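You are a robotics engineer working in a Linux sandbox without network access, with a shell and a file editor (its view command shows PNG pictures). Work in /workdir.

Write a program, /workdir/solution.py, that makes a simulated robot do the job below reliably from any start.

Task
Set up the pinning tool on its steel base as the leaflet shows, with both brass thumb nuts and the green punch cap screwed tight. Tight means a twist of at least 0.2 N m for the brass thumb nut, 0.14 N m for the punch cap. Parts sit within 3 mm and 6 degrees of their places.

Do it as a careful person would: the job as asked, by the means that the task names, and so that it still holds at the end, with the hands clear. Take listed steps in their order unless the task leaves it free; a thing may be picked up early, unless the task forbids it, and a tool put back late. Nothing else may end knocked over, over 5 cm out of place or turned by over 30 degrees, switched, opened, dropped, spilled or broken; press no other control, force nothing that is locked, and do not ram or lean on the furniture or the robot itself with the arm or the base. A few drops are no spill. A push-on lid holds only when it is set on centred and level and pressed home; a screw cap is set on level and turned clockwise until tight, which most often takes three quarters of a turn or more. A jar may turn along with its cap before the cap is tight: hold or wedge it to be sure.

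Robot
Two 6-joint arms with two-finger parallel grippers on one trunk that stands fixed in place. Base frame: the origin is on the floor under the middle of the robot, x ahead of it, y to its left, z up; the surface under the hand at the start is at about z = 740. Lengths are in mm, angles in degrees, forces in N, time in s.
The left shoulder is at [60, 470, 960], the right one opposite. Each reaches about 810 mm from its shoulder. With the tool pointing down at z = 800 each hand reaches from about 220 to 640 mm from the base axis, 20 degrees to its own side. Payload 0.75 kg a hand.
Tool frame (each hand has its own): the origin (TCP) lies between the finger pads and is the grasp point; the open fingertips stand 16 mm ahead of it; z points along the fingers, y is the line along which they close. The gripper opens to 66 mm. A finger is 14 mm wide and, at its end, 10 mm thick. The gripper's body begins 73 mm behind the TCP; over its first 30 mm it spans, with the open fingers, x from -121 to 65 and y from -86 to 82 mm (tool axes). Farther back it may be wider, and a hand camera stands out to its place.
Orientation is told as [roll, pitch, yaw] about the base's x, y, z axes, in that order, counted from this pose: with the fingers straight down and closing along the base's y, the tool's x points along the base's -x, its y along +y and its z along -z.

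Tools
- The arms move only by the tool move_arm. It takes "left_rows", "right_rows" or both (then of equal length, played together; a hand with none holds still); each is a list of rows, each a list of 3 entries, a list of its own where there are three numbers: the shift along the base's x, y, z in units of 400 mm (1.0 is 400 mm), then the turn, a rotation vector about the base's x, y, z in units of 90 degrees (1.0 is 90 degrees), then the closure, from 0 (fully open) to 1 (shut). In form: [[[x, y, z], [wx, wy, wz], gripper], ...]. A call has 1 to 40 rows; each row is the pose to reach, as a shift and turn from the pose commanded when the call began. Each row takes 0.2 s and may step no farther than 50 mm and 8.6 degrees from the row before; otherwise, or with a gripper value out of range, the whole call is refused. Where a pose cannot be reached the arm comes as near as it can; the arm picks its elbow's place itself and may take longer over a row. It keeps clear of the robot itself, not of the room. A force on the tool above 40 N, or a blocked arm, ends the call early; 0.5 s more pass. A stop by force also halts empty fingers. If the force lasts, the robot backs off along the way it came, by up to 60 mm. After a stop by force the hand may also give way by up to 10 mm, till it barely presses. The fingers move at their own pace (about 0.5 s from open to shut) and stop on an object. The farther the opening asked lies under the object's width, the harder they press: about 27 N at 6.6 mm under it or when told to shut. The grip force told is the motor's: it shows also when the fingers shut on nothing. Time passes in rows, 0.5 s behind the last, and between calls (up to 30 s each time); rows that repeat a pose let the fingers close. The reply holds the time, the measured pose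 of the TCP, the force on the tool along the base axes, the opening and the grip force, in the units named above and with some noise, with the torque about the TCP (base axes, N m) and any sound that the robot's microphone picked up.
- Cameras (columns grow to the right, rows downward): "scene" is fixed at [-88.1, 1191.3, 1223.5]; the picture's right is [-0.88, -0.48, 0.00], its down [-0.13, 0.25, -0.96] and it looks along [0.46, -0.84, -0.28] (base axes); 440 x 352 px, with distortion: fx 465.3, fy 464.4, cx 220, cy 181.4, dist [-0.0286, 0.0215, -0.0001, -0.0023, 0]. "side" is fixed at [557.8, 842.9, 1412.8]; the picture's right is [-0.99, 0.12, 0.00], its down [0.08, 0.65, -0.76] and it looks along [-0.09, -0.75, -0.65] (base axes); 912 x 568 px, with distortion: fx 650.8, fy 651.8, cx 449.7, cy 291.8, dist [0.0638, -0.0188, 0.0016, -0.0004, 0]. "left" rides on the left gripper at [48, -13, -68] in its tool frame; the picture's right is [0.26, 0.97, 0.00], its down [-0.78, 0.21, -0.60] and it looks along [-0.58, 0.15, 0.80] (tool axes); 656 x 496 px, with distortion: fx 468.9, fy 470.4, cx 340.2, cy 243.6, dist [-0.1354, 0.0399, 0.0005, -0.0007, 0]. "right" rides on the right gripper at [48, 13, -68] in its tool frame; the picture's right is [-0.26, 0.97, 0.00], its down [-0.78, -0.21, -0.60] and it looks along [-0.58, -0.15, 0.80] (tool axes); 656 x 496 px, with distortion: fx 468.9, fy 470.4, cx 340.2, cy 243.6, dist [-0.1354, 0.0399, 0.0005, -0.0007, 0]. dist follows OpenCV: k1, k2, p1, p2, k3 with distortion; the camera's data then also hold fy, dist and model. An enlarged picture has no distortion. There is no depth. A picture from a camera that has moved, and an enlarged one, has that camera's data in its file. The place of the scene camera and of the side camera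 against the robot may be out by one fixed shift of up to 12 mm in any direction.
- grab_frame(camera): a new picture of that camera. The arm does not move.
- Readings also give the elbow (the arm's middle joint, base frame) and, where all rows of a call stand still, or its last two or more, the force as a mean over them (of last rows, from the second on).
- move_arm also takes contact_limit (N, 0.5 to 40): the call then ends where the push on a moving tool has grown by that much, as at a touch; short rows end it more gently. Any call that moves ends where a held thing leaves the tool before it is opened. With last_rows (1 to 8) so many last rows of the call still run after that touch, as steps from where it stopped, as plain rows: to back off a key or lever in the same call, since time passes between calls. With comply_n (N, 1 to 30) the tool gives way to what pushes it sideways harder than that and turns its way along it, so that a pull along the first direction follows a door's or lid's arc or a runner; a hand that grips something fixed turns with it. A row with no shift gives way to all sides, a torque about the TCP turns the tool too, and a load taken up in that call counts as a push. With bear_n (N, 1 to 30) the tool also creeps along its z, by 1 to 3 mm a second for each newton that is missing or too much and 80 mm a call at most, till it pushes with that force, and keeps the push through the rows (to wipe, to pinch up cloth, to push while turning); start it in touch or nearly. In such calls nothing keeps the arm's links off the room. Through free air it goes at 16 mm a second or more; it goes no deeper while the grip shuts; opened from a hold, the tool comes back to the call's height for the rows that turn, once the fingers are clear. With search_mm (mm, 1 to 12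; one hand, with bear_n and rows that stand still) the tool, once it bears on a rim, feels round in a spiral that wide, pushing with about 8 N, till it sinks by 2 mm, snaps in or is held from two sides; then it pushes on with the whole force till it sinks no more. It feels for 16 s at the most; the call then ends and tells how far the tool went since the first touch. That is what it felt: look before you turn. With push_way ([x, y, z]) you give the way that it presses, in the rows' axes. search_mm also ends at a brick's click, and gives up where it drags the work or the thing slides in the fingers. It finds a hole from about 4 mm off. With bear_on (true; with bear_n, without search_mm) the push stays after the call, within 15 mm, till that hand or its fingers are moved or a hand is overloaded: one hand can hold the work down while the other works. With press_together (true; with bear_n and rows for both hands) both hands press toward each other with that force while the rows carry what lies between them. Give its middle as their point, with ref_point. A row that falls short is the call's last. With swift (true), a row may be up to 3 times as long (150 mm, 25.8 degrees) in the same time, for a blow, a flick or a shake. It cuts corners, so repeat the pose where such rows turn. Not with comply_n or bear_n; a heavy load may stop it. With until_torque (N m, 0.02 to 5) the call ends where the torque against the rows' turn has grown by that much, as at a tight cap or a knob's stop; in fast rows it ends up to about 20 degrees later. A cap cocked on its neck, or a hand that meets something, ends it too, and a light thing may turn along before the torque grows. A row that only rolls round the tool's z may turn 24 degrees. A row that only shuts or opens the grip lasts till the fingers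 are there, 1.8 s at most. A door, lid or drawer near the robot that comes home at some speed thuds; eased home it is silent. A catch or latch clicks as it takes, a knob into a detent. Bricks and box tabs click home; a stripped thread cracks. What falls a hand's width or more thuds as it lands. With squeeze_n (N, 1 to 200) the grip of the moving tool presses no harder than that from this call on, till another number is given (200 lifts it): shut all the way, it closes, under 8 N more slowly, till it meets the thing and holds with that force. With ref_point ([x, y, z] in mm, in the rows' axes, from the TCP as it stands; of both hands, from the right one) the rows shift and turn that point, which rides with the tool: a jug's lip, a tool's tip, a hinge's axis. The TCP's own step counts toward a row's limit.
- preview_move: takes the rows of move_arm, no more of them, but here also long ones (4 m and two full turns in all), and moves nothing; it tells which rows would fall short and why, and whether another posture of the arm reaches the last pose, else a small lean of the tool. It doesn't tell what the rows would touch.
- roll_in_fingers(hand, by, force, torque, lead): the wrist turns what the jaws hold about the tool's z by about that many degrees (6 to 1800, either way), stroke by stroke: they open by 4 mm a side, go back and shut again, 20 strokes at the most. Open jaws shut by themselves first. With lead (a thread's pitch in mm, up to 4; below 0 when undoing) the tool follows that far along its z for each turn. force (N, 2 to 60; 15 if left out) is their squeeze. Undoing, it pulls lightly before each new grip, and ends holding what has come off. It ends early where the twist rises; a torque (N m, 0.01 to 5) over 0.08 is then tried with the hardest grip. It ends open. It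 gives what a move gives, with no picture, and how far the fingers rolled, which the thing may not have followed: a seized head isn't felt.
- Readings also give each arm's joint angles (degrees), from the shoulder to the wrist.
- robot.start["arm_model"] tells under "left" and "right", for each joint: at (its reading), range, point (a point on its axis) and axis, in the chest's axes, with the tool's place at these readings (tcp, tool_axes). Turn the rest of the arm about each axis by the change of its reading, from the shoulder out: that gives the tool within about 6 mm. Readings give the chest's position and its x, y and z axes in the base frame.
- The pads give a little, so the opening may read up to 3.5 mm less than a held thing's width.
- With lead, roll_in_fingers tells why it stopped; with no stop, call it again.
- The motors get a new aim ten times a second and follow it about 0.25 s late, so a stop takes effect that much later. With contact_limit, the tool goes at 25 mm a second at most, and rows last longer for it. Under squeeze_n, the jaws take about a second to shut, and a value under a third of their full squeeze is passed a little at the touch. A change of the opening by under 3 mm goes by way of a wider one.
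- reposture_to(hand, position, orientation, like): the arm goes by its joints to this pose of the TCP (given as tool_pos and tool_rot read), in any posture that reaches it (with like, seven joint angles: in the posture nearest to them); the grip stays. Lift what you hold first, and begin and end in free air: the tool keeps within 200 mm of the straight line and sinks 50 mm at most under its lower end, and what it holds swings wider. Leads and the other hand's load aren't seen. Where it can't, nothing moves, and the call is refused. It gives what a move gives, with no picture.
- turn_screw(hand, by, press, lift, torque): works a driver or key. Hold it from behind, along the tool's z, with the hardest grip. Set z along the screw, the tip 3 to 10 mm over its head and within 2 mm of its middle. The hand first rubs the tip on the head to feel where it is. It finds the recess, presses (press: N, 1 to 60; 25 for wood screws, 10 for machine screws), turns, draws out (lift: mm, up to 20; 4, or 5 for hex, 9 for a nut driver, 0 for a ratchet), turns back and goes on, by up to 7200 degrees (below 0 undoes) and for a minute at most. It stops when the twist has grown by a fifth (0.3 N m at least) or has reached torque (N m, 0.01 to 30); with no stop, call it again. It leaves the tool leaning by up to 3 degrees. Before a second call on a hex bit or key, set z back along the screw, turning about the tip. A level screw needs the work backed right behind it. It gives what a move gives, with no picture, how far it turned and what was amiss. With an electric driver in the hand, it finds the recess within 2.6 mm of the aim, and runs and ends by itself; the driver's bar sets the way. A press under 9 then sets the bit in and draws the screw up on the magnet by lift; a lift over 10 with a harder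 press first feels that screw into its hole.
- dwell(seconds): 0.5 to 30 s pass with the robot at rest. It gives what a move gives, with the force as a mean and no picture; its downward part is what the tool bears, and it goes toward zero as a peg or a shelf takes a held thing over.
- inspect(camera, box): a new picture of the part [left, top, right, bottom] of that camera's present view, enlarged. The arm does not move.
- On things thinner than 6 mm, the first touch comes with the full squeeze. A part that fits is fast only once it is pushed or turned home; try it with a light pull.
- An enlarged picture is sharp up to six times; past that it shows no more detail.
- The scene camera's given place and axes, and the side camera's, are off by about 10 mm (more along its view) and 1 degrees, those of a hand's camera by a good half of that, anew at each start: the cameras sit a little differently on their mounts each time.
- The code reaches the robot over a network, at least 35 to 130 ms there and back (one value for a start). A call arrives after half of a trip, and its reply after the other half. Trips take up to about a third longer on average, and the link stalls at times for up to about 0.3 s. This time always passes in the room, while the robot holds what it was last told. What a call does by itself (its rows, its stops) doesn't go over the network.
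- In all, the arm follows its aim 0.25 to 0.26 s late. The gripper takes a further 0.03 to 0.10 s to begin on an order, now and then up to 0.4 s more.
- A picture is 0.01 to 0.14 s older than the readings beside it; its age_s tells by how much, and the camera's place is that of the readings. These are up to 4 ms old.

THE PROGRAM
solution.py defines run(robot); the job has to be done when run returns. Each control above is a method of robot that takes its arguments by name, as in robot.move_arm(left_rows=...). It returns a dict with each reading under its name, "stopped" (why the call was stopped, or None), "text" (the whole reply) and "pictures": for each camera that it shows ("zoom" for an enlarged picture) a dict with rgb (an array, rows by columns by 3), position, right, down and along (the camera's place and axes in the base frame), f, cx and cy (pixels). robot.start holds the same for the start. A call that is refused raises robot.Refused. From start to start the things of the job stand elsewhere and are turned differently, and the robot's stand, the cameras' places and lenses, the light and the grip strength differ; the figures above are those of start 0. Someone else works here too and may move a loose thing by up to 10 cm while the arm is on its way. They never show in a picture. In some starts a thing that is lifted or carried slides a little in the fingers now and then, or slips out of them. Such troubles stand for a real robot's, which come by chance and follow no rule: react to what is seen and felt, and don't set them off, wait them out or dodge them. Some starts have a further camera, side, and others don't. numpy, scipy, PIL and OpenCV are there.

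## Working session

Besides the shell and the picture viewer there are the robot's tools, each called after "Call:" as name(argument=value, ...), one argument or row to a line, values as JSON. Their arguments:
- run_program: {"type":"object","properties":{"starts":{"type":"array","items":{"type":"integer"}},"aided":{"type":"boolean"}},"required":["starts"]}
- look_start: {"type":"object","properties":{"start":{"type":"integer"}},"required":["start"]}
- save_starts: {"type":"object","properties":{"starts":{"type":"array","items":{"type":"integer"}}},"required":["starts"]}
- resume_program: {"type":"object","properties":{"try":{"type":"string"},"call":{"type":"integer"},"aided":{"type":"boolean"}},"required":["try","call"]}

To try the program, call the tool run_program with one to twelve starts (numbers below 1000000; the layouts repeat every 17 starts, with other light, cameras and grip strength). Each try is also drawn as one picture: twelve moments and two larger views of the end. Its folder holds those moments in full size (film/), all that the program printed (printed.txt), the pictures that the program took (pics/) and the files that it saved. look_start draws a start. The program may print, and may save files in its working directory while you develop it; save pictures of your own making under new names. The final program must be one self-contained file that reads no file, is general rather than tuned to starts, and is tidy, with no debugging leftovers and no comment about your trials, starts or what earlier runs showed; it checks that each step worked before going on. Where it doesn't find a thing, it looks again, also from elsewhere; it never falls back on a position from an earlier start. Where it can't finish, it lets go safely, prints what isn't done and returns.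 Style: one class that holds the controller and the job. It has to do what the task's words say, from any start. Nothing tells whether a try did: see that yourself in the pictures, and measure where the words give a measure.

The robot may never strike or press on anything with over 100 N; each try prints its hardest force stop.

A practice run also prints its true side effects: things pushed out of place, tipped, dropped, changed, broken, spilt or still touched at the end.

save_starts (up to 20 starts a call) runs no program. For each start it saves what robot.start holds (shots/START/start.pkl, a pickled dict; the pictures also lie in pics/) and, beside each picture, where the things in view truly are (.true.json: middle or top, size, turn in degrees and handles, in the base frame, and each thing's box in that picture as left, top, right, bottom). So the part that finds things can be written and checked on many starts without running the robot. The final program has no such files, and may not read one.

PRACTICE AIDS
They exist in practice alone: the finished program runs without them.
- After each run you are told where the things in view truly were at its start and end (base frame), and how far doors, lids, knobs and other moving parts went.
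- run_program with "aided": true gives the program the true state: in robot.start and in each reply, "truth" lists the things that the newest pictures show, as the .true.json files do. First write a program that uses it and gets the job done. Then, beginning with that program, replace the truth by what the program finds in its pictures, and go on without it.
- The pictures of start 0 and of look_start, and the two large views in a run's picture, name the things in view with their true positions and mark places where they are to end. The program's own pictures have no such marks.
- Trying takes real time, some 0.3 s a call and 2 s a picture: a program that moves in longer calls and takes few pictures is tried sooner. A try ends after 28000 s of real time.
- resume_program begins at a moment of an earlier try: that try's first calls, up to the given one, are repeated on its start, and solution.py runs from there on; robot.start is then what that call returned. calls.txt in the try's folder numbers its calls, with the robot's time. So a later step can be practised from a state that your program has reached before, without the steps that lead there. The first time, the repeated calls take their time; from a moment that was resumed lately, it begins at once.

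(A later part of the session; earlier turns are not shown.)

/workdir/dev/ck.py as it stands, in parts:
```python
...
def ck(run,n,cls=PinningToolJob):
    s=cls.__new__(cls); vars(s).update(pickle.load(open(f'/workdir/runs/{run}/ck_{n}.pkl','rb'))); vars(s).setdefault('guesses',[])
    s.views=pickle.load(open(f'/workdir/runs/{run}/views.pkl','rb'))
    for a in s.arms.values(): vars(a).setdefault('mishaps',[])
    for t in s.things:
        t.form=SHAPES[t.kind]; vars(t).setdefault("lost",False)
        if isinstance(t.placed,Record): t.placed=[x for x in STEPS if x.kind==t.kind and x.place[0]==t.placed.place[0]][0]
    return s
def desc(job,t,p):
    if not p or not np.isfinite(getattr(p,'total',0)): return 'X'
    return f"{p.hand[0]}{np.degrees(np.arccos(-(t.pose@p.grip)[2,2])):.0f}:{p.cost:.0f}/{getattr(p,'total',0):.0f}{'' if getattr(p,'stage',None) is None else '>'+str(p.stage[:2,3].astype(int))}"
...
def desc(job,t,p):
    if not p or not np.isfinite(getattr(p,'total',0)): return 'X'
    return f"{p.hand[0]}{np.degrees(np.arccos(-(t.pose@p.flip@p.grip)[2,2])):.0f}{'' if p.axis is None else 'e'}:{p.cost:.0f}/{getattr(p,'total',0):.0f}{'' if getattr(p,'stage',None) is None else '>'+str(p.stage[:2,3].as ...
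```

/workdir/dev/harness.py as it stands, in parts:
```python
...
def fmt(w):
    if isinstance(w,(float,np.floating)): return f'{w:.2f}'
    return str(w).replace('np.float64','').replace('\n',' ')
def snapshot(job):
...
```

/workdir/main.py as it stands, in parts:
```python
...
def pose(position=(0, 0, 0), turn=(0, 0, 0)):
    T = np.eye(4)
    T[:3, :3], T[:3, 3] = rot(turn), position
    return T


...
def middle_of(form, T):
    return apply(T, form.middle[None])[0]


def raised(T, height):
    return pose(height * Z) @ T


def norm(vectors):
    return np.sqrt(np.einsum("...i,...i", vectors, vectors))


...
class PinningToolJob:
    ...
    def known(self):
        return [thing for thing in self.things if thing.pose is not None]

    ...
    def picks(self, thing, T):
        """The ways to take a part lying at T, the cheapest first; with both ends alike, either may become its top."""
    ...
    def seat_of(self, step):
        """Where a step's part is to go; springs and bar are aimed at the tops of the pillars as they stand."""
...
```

```bash
cd /workdir/dev; for r in 024_start0 024_start1 024_start3 024_start7 024_start14; do ls ../runs/$r | grep ck_ | sed 's/ck_//; s/.pkl//' | sort -n | tail -22 | tr '\n' ' '; echo; done; cat > z4.py <<'EOF'
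from ck import *
import itertools
CASES=(("024_start0",352,'nut 2'),("024_start1",453,'pillar 1'),("024_start3",661,'punch'),("024_start7",702,'pillar 1'),("024_start14",126,'nest'))
def setup(run,n,name):
    job=ck(run,n); t=[t for t in job.things if t.name==name][0]
    st=[s for s in STEPS if not any(x.placed is s for x in job.things) and s.kind==t.kind][0]
    return job,t,raised(job.seat_of(st),st.release)@SYMMETRIES[t.kind]
if __name__=='__main__':
  for c in CASES:
    job,t,goals=setup(*c); print(c,middle_of(t.form,t.pose).round(),t.pose[:3,2],'picks',len(job.picks(t,t.pose)))
    for o in job.known():
        if o is not t and norm(middle_of(o.form,o.pose)-middle_of(t.form,t.pose))<o.form.radius+130:
            p,o.pose=o.pose,None; P=job.picks(t,t.pose); o.pose=p
            if P: print('    without',o.name,o.placed is not None,len(P),desc(job,t,P[0]))
    keep=job.things; job.things=[t]; P=job.picks(t,t.pose); print('    alone',len(P),P and desc(job,t,P[0])); job.things=keep
EOF
python3 z4.py
```

```text
240 251 279 291 303 314 325 352 353 354 355 363 374 385 396 416 418 423 459 465 473 483 
144 165 177 188 209 218 229 277 285 296 318 332 346 370 379 390 398 433 453 454 455 456 
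412 420 431 456 477 488 498 530 538 550 585 599 640 650 661 662 663 664 674 685 732 733 
362 386 396 408 436 449 495 510 521 542 558 569 628 637 648 652 663 674 702 703 704 705 
35 46 61 112 126 127 128 130 
('024_start0', 352, 'nut 2') [698. 340. 748.] [ 0.  0. -1.] picks 2
    without leaflet False 2 l20:6/0
    without rack False 2 l20:6/0
    without pillar 1 False 14 l24:2/0
    without pillar 2 False 2 l20:6/0
    without spring 1 False 2 l20:6/0
    alone 18 l24:2/0
('024_start1', 453, 'pillar 1') [419. 215. 745.] [-0.89 -0.45 -0.  ] picks 0
    without base False 10 l32:13/0
    alone 199 l0:0/0
('024_start3', 661, 'punch') [307. 123. 745.] [-0.03  0.99  0.13] picks 0
    without base False 15 l16:4/0
    alone 58 l0:0/0
('024_start7', 702, 'pillar 1') [546. 197. 743.] [ 0.88  0.48 -0.  ] picks 0
    without spring 2 False 20 l4:3/0
    alone 134 l4:1/0
('024_start14', 126, 'nest') [598.  -7. 746.] [-0. -0.  1.] picks 0
    alone 0 []
```

```bash
cd /workdir/dev; f(){ grep -v "align\|lower\|CHECK\|steer\|travel\|TRUTH\|fake drop" ../runs/$1/log.txt | awk -v a=$2 -v b=$3 '$1>=a && $1<=b' | sed -e 's/np.float64//g; s/[()]//g; s/\.0,/,/g; s/  */ /g; s/array//g' | cut -c1-${4:-170}; }; f 024_start1 398 453 230; echo; f 024_start0 396 483 200; echo; f 024_start7 35 110 200 | grep -v " find \|look"
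```

```text
405 guesses []
408 guesses []
411 guesses []
413 guesses []
415 guesses []
417 guesses []
419 guesses []
421 guesses []
423 guesses [566, 408, 755, 0.3, 0.43, 6, 309, 426, 745, 0, 0.42, 2]
427 confirm pillar 1 [565.54 407.68 754.87] 2 []
429 guesses [304, 251, 745, -0, 0.47, 2, 304, 252, 745, -0, 0.47, 2, 304, 252, 745, 0, 0.47, 2]
433 confirm pillar 1 [303.94 250.7 744.51] 2 [419, 215, 745, -0, False, 0.74, 1, 1, 419, 215, 745, 0, False, 0.74, 1, 1, 417, 219, 750, -0, True, 0.7, 1, 1]
433 SEARCH pillar 1 [419., 215., 745.], [-0.89, -0.45, -0. ]
433 plan pillar 2 left 0.26 False [-15.98 50.06 58.55 -5.01 74.06 45.98]
435 doubt pillar 2 0.54 0.63 [ 1.51 -2.56 -1.95 -1.24 -0.77 0.04]
435 look {'rack': 0.6, 'pillar 2': 0.63}
437 look {'rack': 0.77, 'pillar 2': 0.78}
439 gripped pillar 2 11.10 12
442 look {'base': 0.98, 'bush': 0.79, 'pillar 2': 0.8}
445 look {'base': 0.98, 'bush': 0.88, 'nut 1': 0.75, 'pillar 2': 0.79}
445 seat [450.72 212.16 744.43] part [-0.44 0.18 18.79 0.04 0.06 0.21]
450 seated pillar 2 [-68.32 22.68 4.93]
453 look {'rack': 0.76, 'base': 0.99, 'bush': 0.84, 'pillar 2': 0.67}
453 placed pillar 2 True 0.32 -0.65 0.06
453 TROUBLE the pillar 1 is out of reach

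396 confirm pillar 2 [542.42 262.32 744.69] 2 [543, 263, 746, -0, True, 0.86, 0.94, 2, 543, 263, 746, -0, True, 0.86, 0.94, 2, 543, 263, 746, 0, False, 0.86, 0.95, 2]
396 SEARCH pillar 2 [543., 263., 746.], [-0.36, -0.93, 0. ]
396 plan pillar 2 left 9.39 False [ -37.71 56.68 62.42 35.27 72.54 -115.3 ]
398 look {'rack': 0.71, 'pillar 1': 0.78, 'pillar 2': 0.87, 'spring 2': 0.72, 'cap': 0.68}
400 look {'rack': 0.55, 'pillar 1': 0.74, 'pillar 2': 0.85}
402 gripped pillar 2 10.70 12
405 look {'base': 0.84, 'nest': 0.84, 'bush': 0.88, 'clamp 2': 0.81, 'nut 1': 0.83, 'pillar 2': 0.78}
408 look {'base': 0.7, 'nest': 0.86, 'bush': 0.9, 'nut 1': 0.82, 'pillar 2': 0.61}
409 seat [494.46 164.47 745.08] part [-0.51 -0.37 19.03 0.17 0.14 -0.64]
413 seated pillar 2 [-66.95 21.84 4.15]
416 look {'base': 0.7, 'nest': 0.86, 'bush': 0.9, 'clamp 2': 0.82, 'nut 1': 0.82, 'pillar 2': 0.67}
416 placed pillar 2 True 0.42 -1.13 0.41
416 plan pillar 1 left 13.81 False [-13.16 63.99 44.99 -10.98 89.79 -31.16]
418 look {'rack': 0.96, 'pillar 1': 0.35}
418 TROUBLE the pillar 1 is not where it was
423 confirm pillar 1 [529.71 301.09 745.81] 2 [529, 301, 746, -0, True, 0.79, 0.93, 2, 529, 301, 746, -0, False, 0.78, 0.93, 2, 529, 301, 746, 0, False, 0.78, 0.93, 2]
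423 SEARCH pillar 1 [529., 301., 746.], [-0.91, -0.42, -0. ]
423 plan pillar 1 left 7.94 True [-26.27 38.59 94.07 17.47 39.55 122.88]
426 doubt pillar 1 0.32 0.67 [ 1.93 0.34 0.48 0.46 1.7 -0.03]
426 look {'pillar 1': 0.67, 'spring 2': 0.87}
430 look {'pillar 1': 0.83}
432 gripped pillar 1 10.90 12
435 look {'pillar 1': 0.86}
443 plan pillar 1 left 1.03 False [-17.65 12.75 131.04 -2.44 19.52 15.69]
445 look {'rack': 0.86, 'pillar 1': 0.76, 'spring 2': 0.88, 'cap': 0.67}
450 look {'rack': 0.87, 'pillar 1': 0.78, 'cap': 0.7}
456 gripped pillar 1 11.10 12
459 look {'pillar 1': 0.32, 'bar': 0.78}
459 TROUBLE the pillar 1 is not seen in the fingers
463 look {'pillar 1': 0.4, 'spring 2': 0.87, 'cap': 0.79}
469 look {'pillar 1': 0.44, 'spring 2': 0.87, 'cap': 0.8}
477 look {'rack': 0.68, 'pillar 1': 0.45, 'cap': 0.84}
479 GAVEUP the pillar 1 is not seen in the fingers

35 mount 0.95
69 survey ['punch'] [[-0.8 , 0.35, -0.14, 1.8 , -1.91, -1.5 ], [ 0.04, 0.47, -0.47, -0.54, -0.74, 1.61]]
74 guesses []
76 guesses []
79 guesses []
82 guesses [488, 137, 763, 1, 0.45, 3]
86 confirm punch [487.65 136.54 762.88] 2 []
89 guesses []
92 guesses []
95 guesses []
98 guesses []
101 guesses []
104 guesses []
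107 guesses []
110 guesses []
```

```bash
cd /workdir/dev; grep -h "find punch\|survey \[" ../runs/02[0-4]_start*/log.txt /dev/null | grep -c . ; for d in ../runs/02[0-4]_start*; do [ -f $d/log.txt ] && echo "$(basename $d) $(grep "find punch" $d/log.txt | awk '$1<75' | head -2 | sed 's/find punch//; s/  */ /g' | tr '\n' ';') $(grep " survey \[" $d/log.txt | cut -d'[' -f2 | head -1)"; done | cut -c1-120; cat x1.py; python3 x1.py 3 024_start0:459,463,477
```

```text
80
020_start0 35 [589.54 80.81] 0.57 0.92 6; ] 
020_start1 69 [493.86 303.05] 0.72 0.99 6; ] 
020_start2 35 [346.55 95.87] 0.46 0.66 6;74 [346.34 95.86] 0.76 0.99 2; 'punch'] 
020_start3 35 [311.49 379.76] 0.78 0.79 2; ] 
020_start4 35 [387.77 191.63] 0.56 0.75 6;35 [387.64 191.35] 0.55 0.76 6; 'punch'] 
020_start5 35 [367.32 192.13] 0.77 0.87 4; ] 
020_start6 35 [304.75 390.93] 0.77 0.74 2; ] 
020_start7  'punch'] 
021_start10 35 [436.41 272.92] 0.63 0.86 6;40 [435.71 272.36] 0.83 1.00 2; ] 
021_start11 35 [284.34 181.12] 0.67 0.88 2; ] 
021_start12 35 [ 306.55 -311.91] 0.46 0.53 5;35 [ 306.67 -312.31] 0.45 0.53 5; ] 
021_start13 35 [382.89 238.06] 0.63 0.96 4; ] 
021_start14 35 [356.45 181.09] 0.66 0.89 6; ] 
021_start15 35 [530.31 57.99] 0.61 0.88 6; ] 
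021_start16 35 [560.02 193.98] 0.69 0.94 6; ] 
021_start8 35 [355.63 340.26] 0.65 0.73 2; ] 
022_start0 35 [586.15 79.01] 0.59 0.90 6; ] 
022_start11 35 [284.88 180.89] 0.67 0.90 2; ] 
022_start2 35 [346.21 96.66] 0.43 0.64 6; 'punch'] 
022_start4 35 [385.64 191.04] 0.58 0.75 6; ] 
022_start6 35 [304.68 390.44] 0.77 0.76 2; ] 
022_start8 35 [355.51 340.09] 0.61 0.70 2; ] 
024_start0 35 [590.02 82.12] 0.54 0.88 6;35 [587.43 78.89] 0.58 0.92 6; ] 
024_start1 69 [493.68 303.31] 0.74 0.99 6; ] 
024_start14 35 [356.31 180.91] 0.67 0.88 6; ] 
024_start3 35 [311.45 379.85] 0.79 0.82 2; ] 
024_start5 35 [367.32 192.01] 0.77 0.86 4; ] 
024_start7  'punch'] 
# x1.py run:n[,n..] ... -> overlay sheet of looks
import sys; sys.path.insert(0,'/workdir/dev')
from looks import *
ims=[]
for a in sys.argv[2:]:
    run,ns=a.split(':'); E={e[0]:e for e in looks(run)}
    for n in ns.split(','):
        n=max(k for k in E if k<=int(n)); job,v=restore(E[n]); im=draw(job,v,None,1); cv2.putText(im,f'{run} {n}',(4,16),0,.5,(0,255,255),1); ims.append(im)
sheet(ims,int(sys.argv[1]),'/tmp/m.png')
```

```bash
cd /workdir; wc -l src/*.py; cat src/a_head.py src/b_shapes.py
```

```text
   147 src/a_head.py
   170 src/b_shapes.py
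   203 src/c_pictures.py
   293 src/d_job.py
   291 src/e_find.py
   222 src/f_move.py
   151 src/g_plan.py
   406 src/h_work.py
  1883 total
"""Sets up the pinning tool on its base, guided by the two hand cameras.

Known shapes are fitted to the edges in the pictures. One Kalman filter holds the pose of
every thing together with the errors of the joints and of the camera mounts. Each part is
picked up, measured in the fingers, brought over its place, felt in and checked.
Lengths are in mm; angles are in radians unless a name or a comment says degrees.
"""
from contextlib import suppress
from itertools import product
from types import SimpleNamespace as Record

import cv2
import numpy as np

DEG = np.pi / 180
HANDS = ("left", "right")
X, Y, Z = np.eye(3)

# ---------------------------------------------------------------- rigid motions


def rot(vector):
    return cv2.Rodrigues(np.array(vector, float))[0]


def unrot(matrix):
    return cv2.Rodrigues(np.ascontiguousarray(matrix))[0].ravel()


def pose(position=(0, 0, 0), turn=(0, 0, 0)):
    T = np.eye(4)
    T[:3, :3], T[:3, 3] = rot(turn), position
    return T


def spin(axis, degrees):
    return pose(turn=axis * degrees * DEG)


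def twist(six):
    return pose(six[:3], six[3:])


def untwist(T):
    return np.r_[T[:3, 3], unrot(T[:3, :3])]


def inv(T):
    return np.linalg.inv(T)


def apply(T, points):
    return points @ np.swapaxes(T[..., :3, :3], -1, -2) + T[..., None, :3, 3]


def adjoint(T):
    R = T[:3, :3]
    return np.block([[R, np.cross(T[:3, 3], R.T).T], [np.zeros((3, 3)), R]])


def spread(shift, rise, tilt, turn):
    """Covariance of a pose: sideways, along z, tilt and turn about z (degrees)."""
    return np.diag(np.square([shift, shift, rise, tilt * DEG, tilt * DEG, turn * DEG]))


def own_axes(T):
    """Turns a twist told along the world's axes into one along the pose's own."""
    return np.kron(np.eye(2), T[:3, :3].T)


def middle_of(form, T):
    return apply(T, form.middle[None])[0]


def raised(T, height):
    return pose(height * Z) @ T


def norm(vectors):
    return np.sqrt(np.einsum("...i,...i", vectors, vectors))


# ---------------------------------------------------------------- the arms

SHOULDER = {"left": np.array([60.0, 470.0, 960.0]), "right": np.array([60.0, -470.0, 960.0])}
UPPER_ARM, FOREARM, WRIST = np.array([59.55, 0, 300]), 300.0, 199.74
JOINT_AXES = (Z, Y, Y, Z, Y, Z)
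JOINT_LOW = np.radians([-110, -60, 29, -100, 12, -170])
JOINT_HIGH = np.radians([110, 68.5, 165, 100, 121, 170])
JOINT_STOP = np.radians([174, 69.9, 177, 174, 125.5, 174.5])
SLACK = np.radians([0.28, 0.65, 0.45, 0.06, 0.06, 0.3])
SAG = np.array([0, 10, 5.3, 0, 1, 0])
STIFFNESS = np.array([250, 250, 227, 57, 57, 57]) * 1000.0
WANDER = 0.08 * DEG
OPEN = 66.0
DOWN = np.diag([-1.0, 1, -1, 1])


def chain(hand, q):
    """The tool's pose, and a point on and the direction of each joint's axis."""
    T, points, axes = pose(SHOULDER[hand]), [], []
    for angle, axis, link in zip(q, JOINT_AXES, (0 * Z, 0 * Z, UPPER_ARM, FOREARM * Z, 0 * Z, 0 * Z)):
        T = T @ pose(link, axis * angle)
        points.append(T[:3, 3])
        axes.append(T[:3, :3] @ axis)
    return T @ pose(WRIST * Z), np.array(points), np.array(axes)


def forward(hand, q):
    return chain(hand, q)[0]


def inverse(hand, T):
    """Joint angles for one tool pose or a stack of them; out of reach gives a straight arm."""
    R = T[..., :3, :3]
    wrist = T[..., :3, 3] - WRIST * R[..., 2] - SHOULDER[hand]
    upper, kink = norm(UPPER_ARM), np.arctan2(UPPER_ARM[0], UPPER_ARM[2])
    waist = np.arctan2(wrist[..., 1], wrist[..., 0])
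    bend = np.arccos(np.clip((norm(wrist) ** 2 - upper**2 - FOREARM**2) / (2 * upper * FOREARM), -1, 1))
    lean = np.arctan2(norm(wrist[..., :2]), wrist[..., 2])
    lean = lean - np.arctan2(FOREARM * np.sin(bend), upper + FOREARM * np.cos(bend))
    cw, sw, cp, sp = np.cos(waist), np.sin(waist), np.cos(lean + bend), np.sin(lean + bend)
    axes = np.array([[cw * cp, sw * cp, -sp], [-sw, cw, 0 * cw], [cw * sp, sw * sp, cp]])
    M = np.moveaxis(axes, (0, 1), (-2, -1)) @ R
    return np.stack([waist, lean - kink, bend + kink, np.arctan2(M[..., 1, 2], M[..., 0, 2]),
                     np.arccos(np.clip(M[..., 2, 2], -1, 1)), np.arctan2(M[..., 2, 1], -M[..., 2, 0])], -1)


def within_limits(q, beyond=0):
    return ((q > JOINT_LOW - beyond) & (q < JOINT_HIGH + beyond)).all(-1)


def hand_balls(hand, opening):
    """The hand as balls (x, y, z, radius) in the tool's frame; the first twelve are the fingertips."""
    finger = ((10, 2.5, 5, 5), (4, 4, 5, 5), (-3, 6, 6, 6), (-13, 8, 10, 8), (-25, 11, 13, 10), (-40, 13, 17, 14),
              (-60, 13, 17, 16))
    return np.array([(a * x, b * (opening / 2 + y), z, r) for z, x, y, r in finger for a in (-1, 1) for b in (-1, 1)]
                    + [(x, y, -89, 18) for x in (-24, 17) for y in range(-70, 71, 28)]
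                    + [(51, -13 if hand == "left" else 13, -85, 19), (-60, 0, -118, 30), (-95, 0, -118, 30)]
                    + [(0, 0, z, 40) for z in (-130, -165, -200)], float)


def pointing_down(position, yaw, lean=0):
    """Tool pose with the camera on the side opposite to the direction yaw (degrees)."""
    return pose(position) @ spin(Z, yaw) @ spin(Y, -lean) @ DOWN


# ---------------------------------------------------------------- shapes


def shape(boxes=(), turned=(), holes=(), lines=(), step=1.5):
    """Edges and solids of a thing.

    boxes: (x, y, length, width, bottom, top); turned: (x, y, [(radius, z), ...]) from the
    bottom up; holes: (x, y, radius, z, 1 on top or -1 below); lines: polylines facing up.
    An edge point is (place, its stretch of the edge, the normals of its two faces).
    """
    edges, flanks, solids = [], [], []

    def line(a, b, first, second):
        count = max(2, round(norm(b - a) / step))
        edges.extend([*(a + (b - a) * (i + 0.5) / count), *((b - a) / count), *first, *second] for i in range(count))

    def circle(x, y, radius, z, first, second):
        count = max(16, round(2 * np.pi * radius / step))
        for angle in np.arange(count) * 2 * np.pi / count:
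            out = np.array([np.cos(angle), np.sin(angle), 0])
            edges.append([*([x, y, z] + radius * out), *(np.cross(Z, out) * 2 * np.pi * radius / count),
                          *(first[0] * out + first[1] * Z), *(second[0] * out + second[1] * Z)])

    for x, y, length, width, bottom, top in boxes:
        middle, half = np.array([x, y, (bottom + top) / 2]), np.array([length, width, top - bottom]) / 2
        solids.append([0, *middle, *half])
        for along, u, v in ((X, Y, Z), (Y, Z, X), (Z, X, Y)):
            for a, b in ((u, v), (u, -v), (-u, v), (-u, -v)):
                line(middle + half * (a + b - along), middle + half * (a + b + along), a, b)
    for x, y, profile in turned:
        points = np.array([(0, profile[0][1]), *profile, (0, profile[-1][1])], float)
        runs = np.diff(points, axis=0)
        normals = np.c_[runs[:, 1], -runs[:, 0]] / norm(runs)[:, None]
        for i in range(1, len(runs)):
            circle(x, y, *points[i], normals[i - 1], normals[i])
            if runs[i, 1] > 0:
                radius, count = min(points[i:i + 2, 0]), max(1, round(runs[i, 1] / step))
                solids.append([1, x, y, points[i:i + 2, 1].mean(), radius, radius, runs[i, 1] / 2])
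                flanks.extend([x, y, *(points[i] + runs[i] * (k + 0.5) / count), *(runs[i] / count)]
                              for k in range(count))
    for x, y, radius, z, up in holes:
        circle(x, y, radius, z, (0, up), (0, up))
    for polyline in lines:
        for a, b in zip(polyline, polyline[1:]):
            line(np.array(a, float), np.array(b, float), Z, Z)
    edges, solids = np.array(edges), np.array(solids)
    low, high = edges[:, :3].min(0), edges[:, :3].max(0)
    return Record(edges=edges, flanks=np.reshape(flanks, (-1, 6)), solids=solids, round=not boxes,
                  middle=(low + high) / 2, size=high - low, radius=norm(edges[:, :3] - (low + high) / 2).max())


def both_sides(x, *rest):
    return [(-x, *rest), (x, *rest)]


def through(holes, thickness):
    return [(*hole, z, up) for hole in holes for z, up in ((0, -1), (thickness, 1))]


SHAPES = {
    "base": shape([(0, 0, 176, 92, 0, 20), *both_sides(75, -22, 14, 24, 20, 32)],
                  both_sides(56, -22, [(3.9, 20), (3.9, 54.3), (2.9, 56)])
                  + both_sides(22, -18, [(4, 20), (4, 27.7), (2.2, 29.7)]),
                  both_sides(68, 22, 7.2, 20, 1), step=3),
    "rack": shape([(0, 0, 180, 48, 0, 6), (0, 0, 156, 32, 6, 26)], holes=[(0, 0, 4.5, 26, 1)], step=3),
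    "leaflet": shape([(0, 163, 420, 326, -110, 0)], step=50),
    "nest": shape([(0, 0, 84, 58, 0, 12)], holes=through([*both_sides(22, -15, 5.2), (0, 17, 9.2)], 12), step=2),
    "bush": shape(turned=[(0, 0, [(7, 0), (8, 1), (8, 23), (7, 24)])], holes=through([(0, 0, 2.85)], 24)),
    "clamp": shape([(0, 0, 44, 20, 0, 9)], holes=through([(0, 0, 5.4)], 9)),
    "nut": shape(turned=[(0, 0, [(8, 0), (8, 5.5), (13.7, 5.5), (13.7, 13.6), (12.9, 15)])],
                 holes=through([(0, 0, 4.4)], 15)),
    "pillar": shape(turned=[(0, 0, [(4.9, 0), (6, 1.6), (6, 83.4), (4.9, 85)])]),
    "spring": shape(turned=[(0, 0, [(10.9, 0), (10.9, 40)])], holes=through([(0, 0, 6.75)], 40)),
    "bar": shape([(0, 0, 164, 44, 0, 14)], [(0, -8, [(11, 14), (11, 23), (10, 24)])],
                 through(both_sides(68, 0, 7), 14) + [(0, -8, 5.3, 24, 1)],
                 [[(23, 0.7, 14), (42.7, 0.7, 14), (34, -17.4, 14), (23, 0.7, 14)]], step=2.5),
    "punch": shape(turned=[(0, 0, [(1.8, 0), (1.8, 4.9), (3.95, 7.8), (3.95, 34), (7.4, 34), (7.4, 44)])]),
    "cap": shape(turned=[(0, 0, [(16, 0), (15.75, 21.7), (14.4, 23.4), (7.2, 23.4), (7.2, 34), (6.25, 35)])]),
}
# The robot's deck and the feet of its arms, with the room that it keeps round them.
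BODY = Record(pose=np.eye(4), holder=None, form=shape(
    [(35, 0, 306, 1300, 700, 848)], [(60, y, [(116, 848), (116, 913)]) for y in (-470, 470)], step=200))


def finger_corners(width, side):
    """The four corners at a finger's tip and the four 38 mm behind them, in the tool's frame."""
    sections = ((16.1, 8.3, -1.85, -0.07, 1.52), (-22, 15.2, -16.3, 4.08, 19.53))
    return np.array([[(x, side * (width / 2 + y), z)
                      for x, y in ((front, inner), (front, outer), (back, outer), (back, inner))]
                     for z, front, back, inner, outer in sections])


def finger_outline(width, hand):
    """The fingers' outline as their own camera sees it, in the form of a shape."""
    rows = []
    for side in (-1, 1):
        tip, root = finger_corners(width, side)
        lines = [(tip[1], root[1], 20), (tip[0], tip[1], 2)]
        if width > 45 or (side > 0) == (hand == "left"):
            lines += [(tip[3], root[3], 20), (tip[0], tip[3], 6)]
        rows += [[*(a + (b - a) * (i + 0.5) / count), *((b - a) / count), *X, *X]
                 for a, b, count in lines for i in range(count)]
    return Record(edges=np.array(rows), flanks=np.zeros((0, 6)), solids=np.zeros((0, 7)), middle=0 * Z)


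def behind_fingers(width, eye, points, margin=0.8):
    """Which of the points (tool frame) the fingers hide from the eye."""
    covered = np.zeros(len(points), bool)
    for side in (-1, 1):
        root = np.array([[(x, side * (width / 2 + y), z) for x, y in ((r, inner), (r, 60), (-r, 60), (-r, inner))]
                         for z, r, inner in ((-22, 16, 4.2), (-50, 24, 7))])
        for tip, base in (finger_corners(width, side), root):
            normals = np.vstack([np.cross(base - tip, np.roll(base, 1, 0) - base), Z, Z])
            anchors = np.vstack([tip, tip[0], base[0]])
            normals *= np.sign(((anchors - (tip + base).mean(0) / 2) * normals).sum(1))[:, None] / norm(normals)[:, None]
            gap, rate = ((anchors - eye) * normals).sum(1) + margin, (points - eye) @ normals.T + 1e-9
            enter = np.where(rate < 0, gap / rate, 0).max(1)
            covered |= enter < np.minimum(np.where(rate > 0, gap / rate, 1).min(1), 1)
    return covered


def hidden(solids, eye, points, margin=-0.25):
    """Which of the points the boxes and upright cylinders hide from the eye."""
    ray = (points - eye)[:, None] + 1e-9
    start, half, is_round = eye - solids[:, 1:4], solids[:, 4:] + margin, solids[:, 0] > 0
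    a, b = (-half - start) / ray, (half - start) / ray
    near, far = np.minimum(a, b), np.maximum(a, b)
    square, cross = (ray[..., :2] ** 2).sum(-1), (ray[..., :2] * start[:, :2]).sum(-1)
    root = np.sqrt(np.maximum(cross**2 - square * ((start[:, :2] ** 2).sum(1) - half[:, 0] ** 2), 0))
    enter = np.maximum(near[..., 2], np.where(is_round, (-cross - root) / square, near[..., :2].max(-1)))
    leave = np.minimum(far[..., 2], np.where(is_round, (root - cross) / square, far[..., :2].min(-1)))
    return ((enter < leave) & (leave > 0) & (enter < 1)).any(1)


def distance(solids, points):
    """Signed distance from each point to the nearest of the solids."""
    nearest = np.inf
    for is_round, *middle, length, width, height in solids:
        x, y, z = np.moveaxis(np.abs(points - middle), -1, 0)
        beyond = np.array([np.hypot(x, y) - length, z - height] if is_round else [x - length, y - width, z - height])
        outside = np.sqrt(np.square(np.maximum(beyond, 0)).sum(0))
        nearest = np.minimum(nearest, outside + np.minimum(beyond.max(0), 0))
    return nearest


def part_balls(form):
    """A part as balls (x, y, z, radius): its edges, thinned out."""
    points = np.vstack([form.edges[:, :3], form.flanks[:, [0, 1, 3]]])
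    points = points[np.unique(np.round(points / 12), axis=0, return_index=True)[1]]
    return np.c_[points, np.full(len(points), 3.0)]


def outline(form, eye):
    """Points of the edges and of the silhouette seen from the eye, and their stretches; blunt edges count less."""
    edges = form.edges
    sight = (eye - edges[:, :3]) / norm(eye - edges[:, :3])[:, None]
    faces = np.array([(sight * edges[:, 6:9]).sum(1), (sight * edges[:, 9:]).sum(1)]) > 0.03
    faint = faces.all(0) & (np.abs((edges[:, 6:9] * edges[:, 9:]).sum(1) - 0.74) < 0.24)
    edges = np.c_[edges[:, :3], edges[:, 3:6] * np.where(faint, 0.3, 1)[:, None]][faces.any(0)]
    x, y, radius, z, widen, rise = form.flanks.T
    cosine = (radius + widen / rise * (eye[2] - z)) / (np.hypot(eye[0] - x, eye[1] - y) + 1e-9)
    for side in (-1, 1):
        angle = np.arctan2(eye[1] - y, eye[0] - x) + side * np.arccos(np.clip(cosine, -1, 1))
        c, s = np.cos(angle), np.sin(angle)
        flank = np.c_[x + radius * c, y + radius * s, z, widen * c, widen * s, rise]
        edges = np.vstack([edges, flank[np.abs(cosine) < 0.95]])
    edges = edges[~hidden(form.solids, eye, edges[:, :3])]
    return edges[:, :3], edges[:, 3:]
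```

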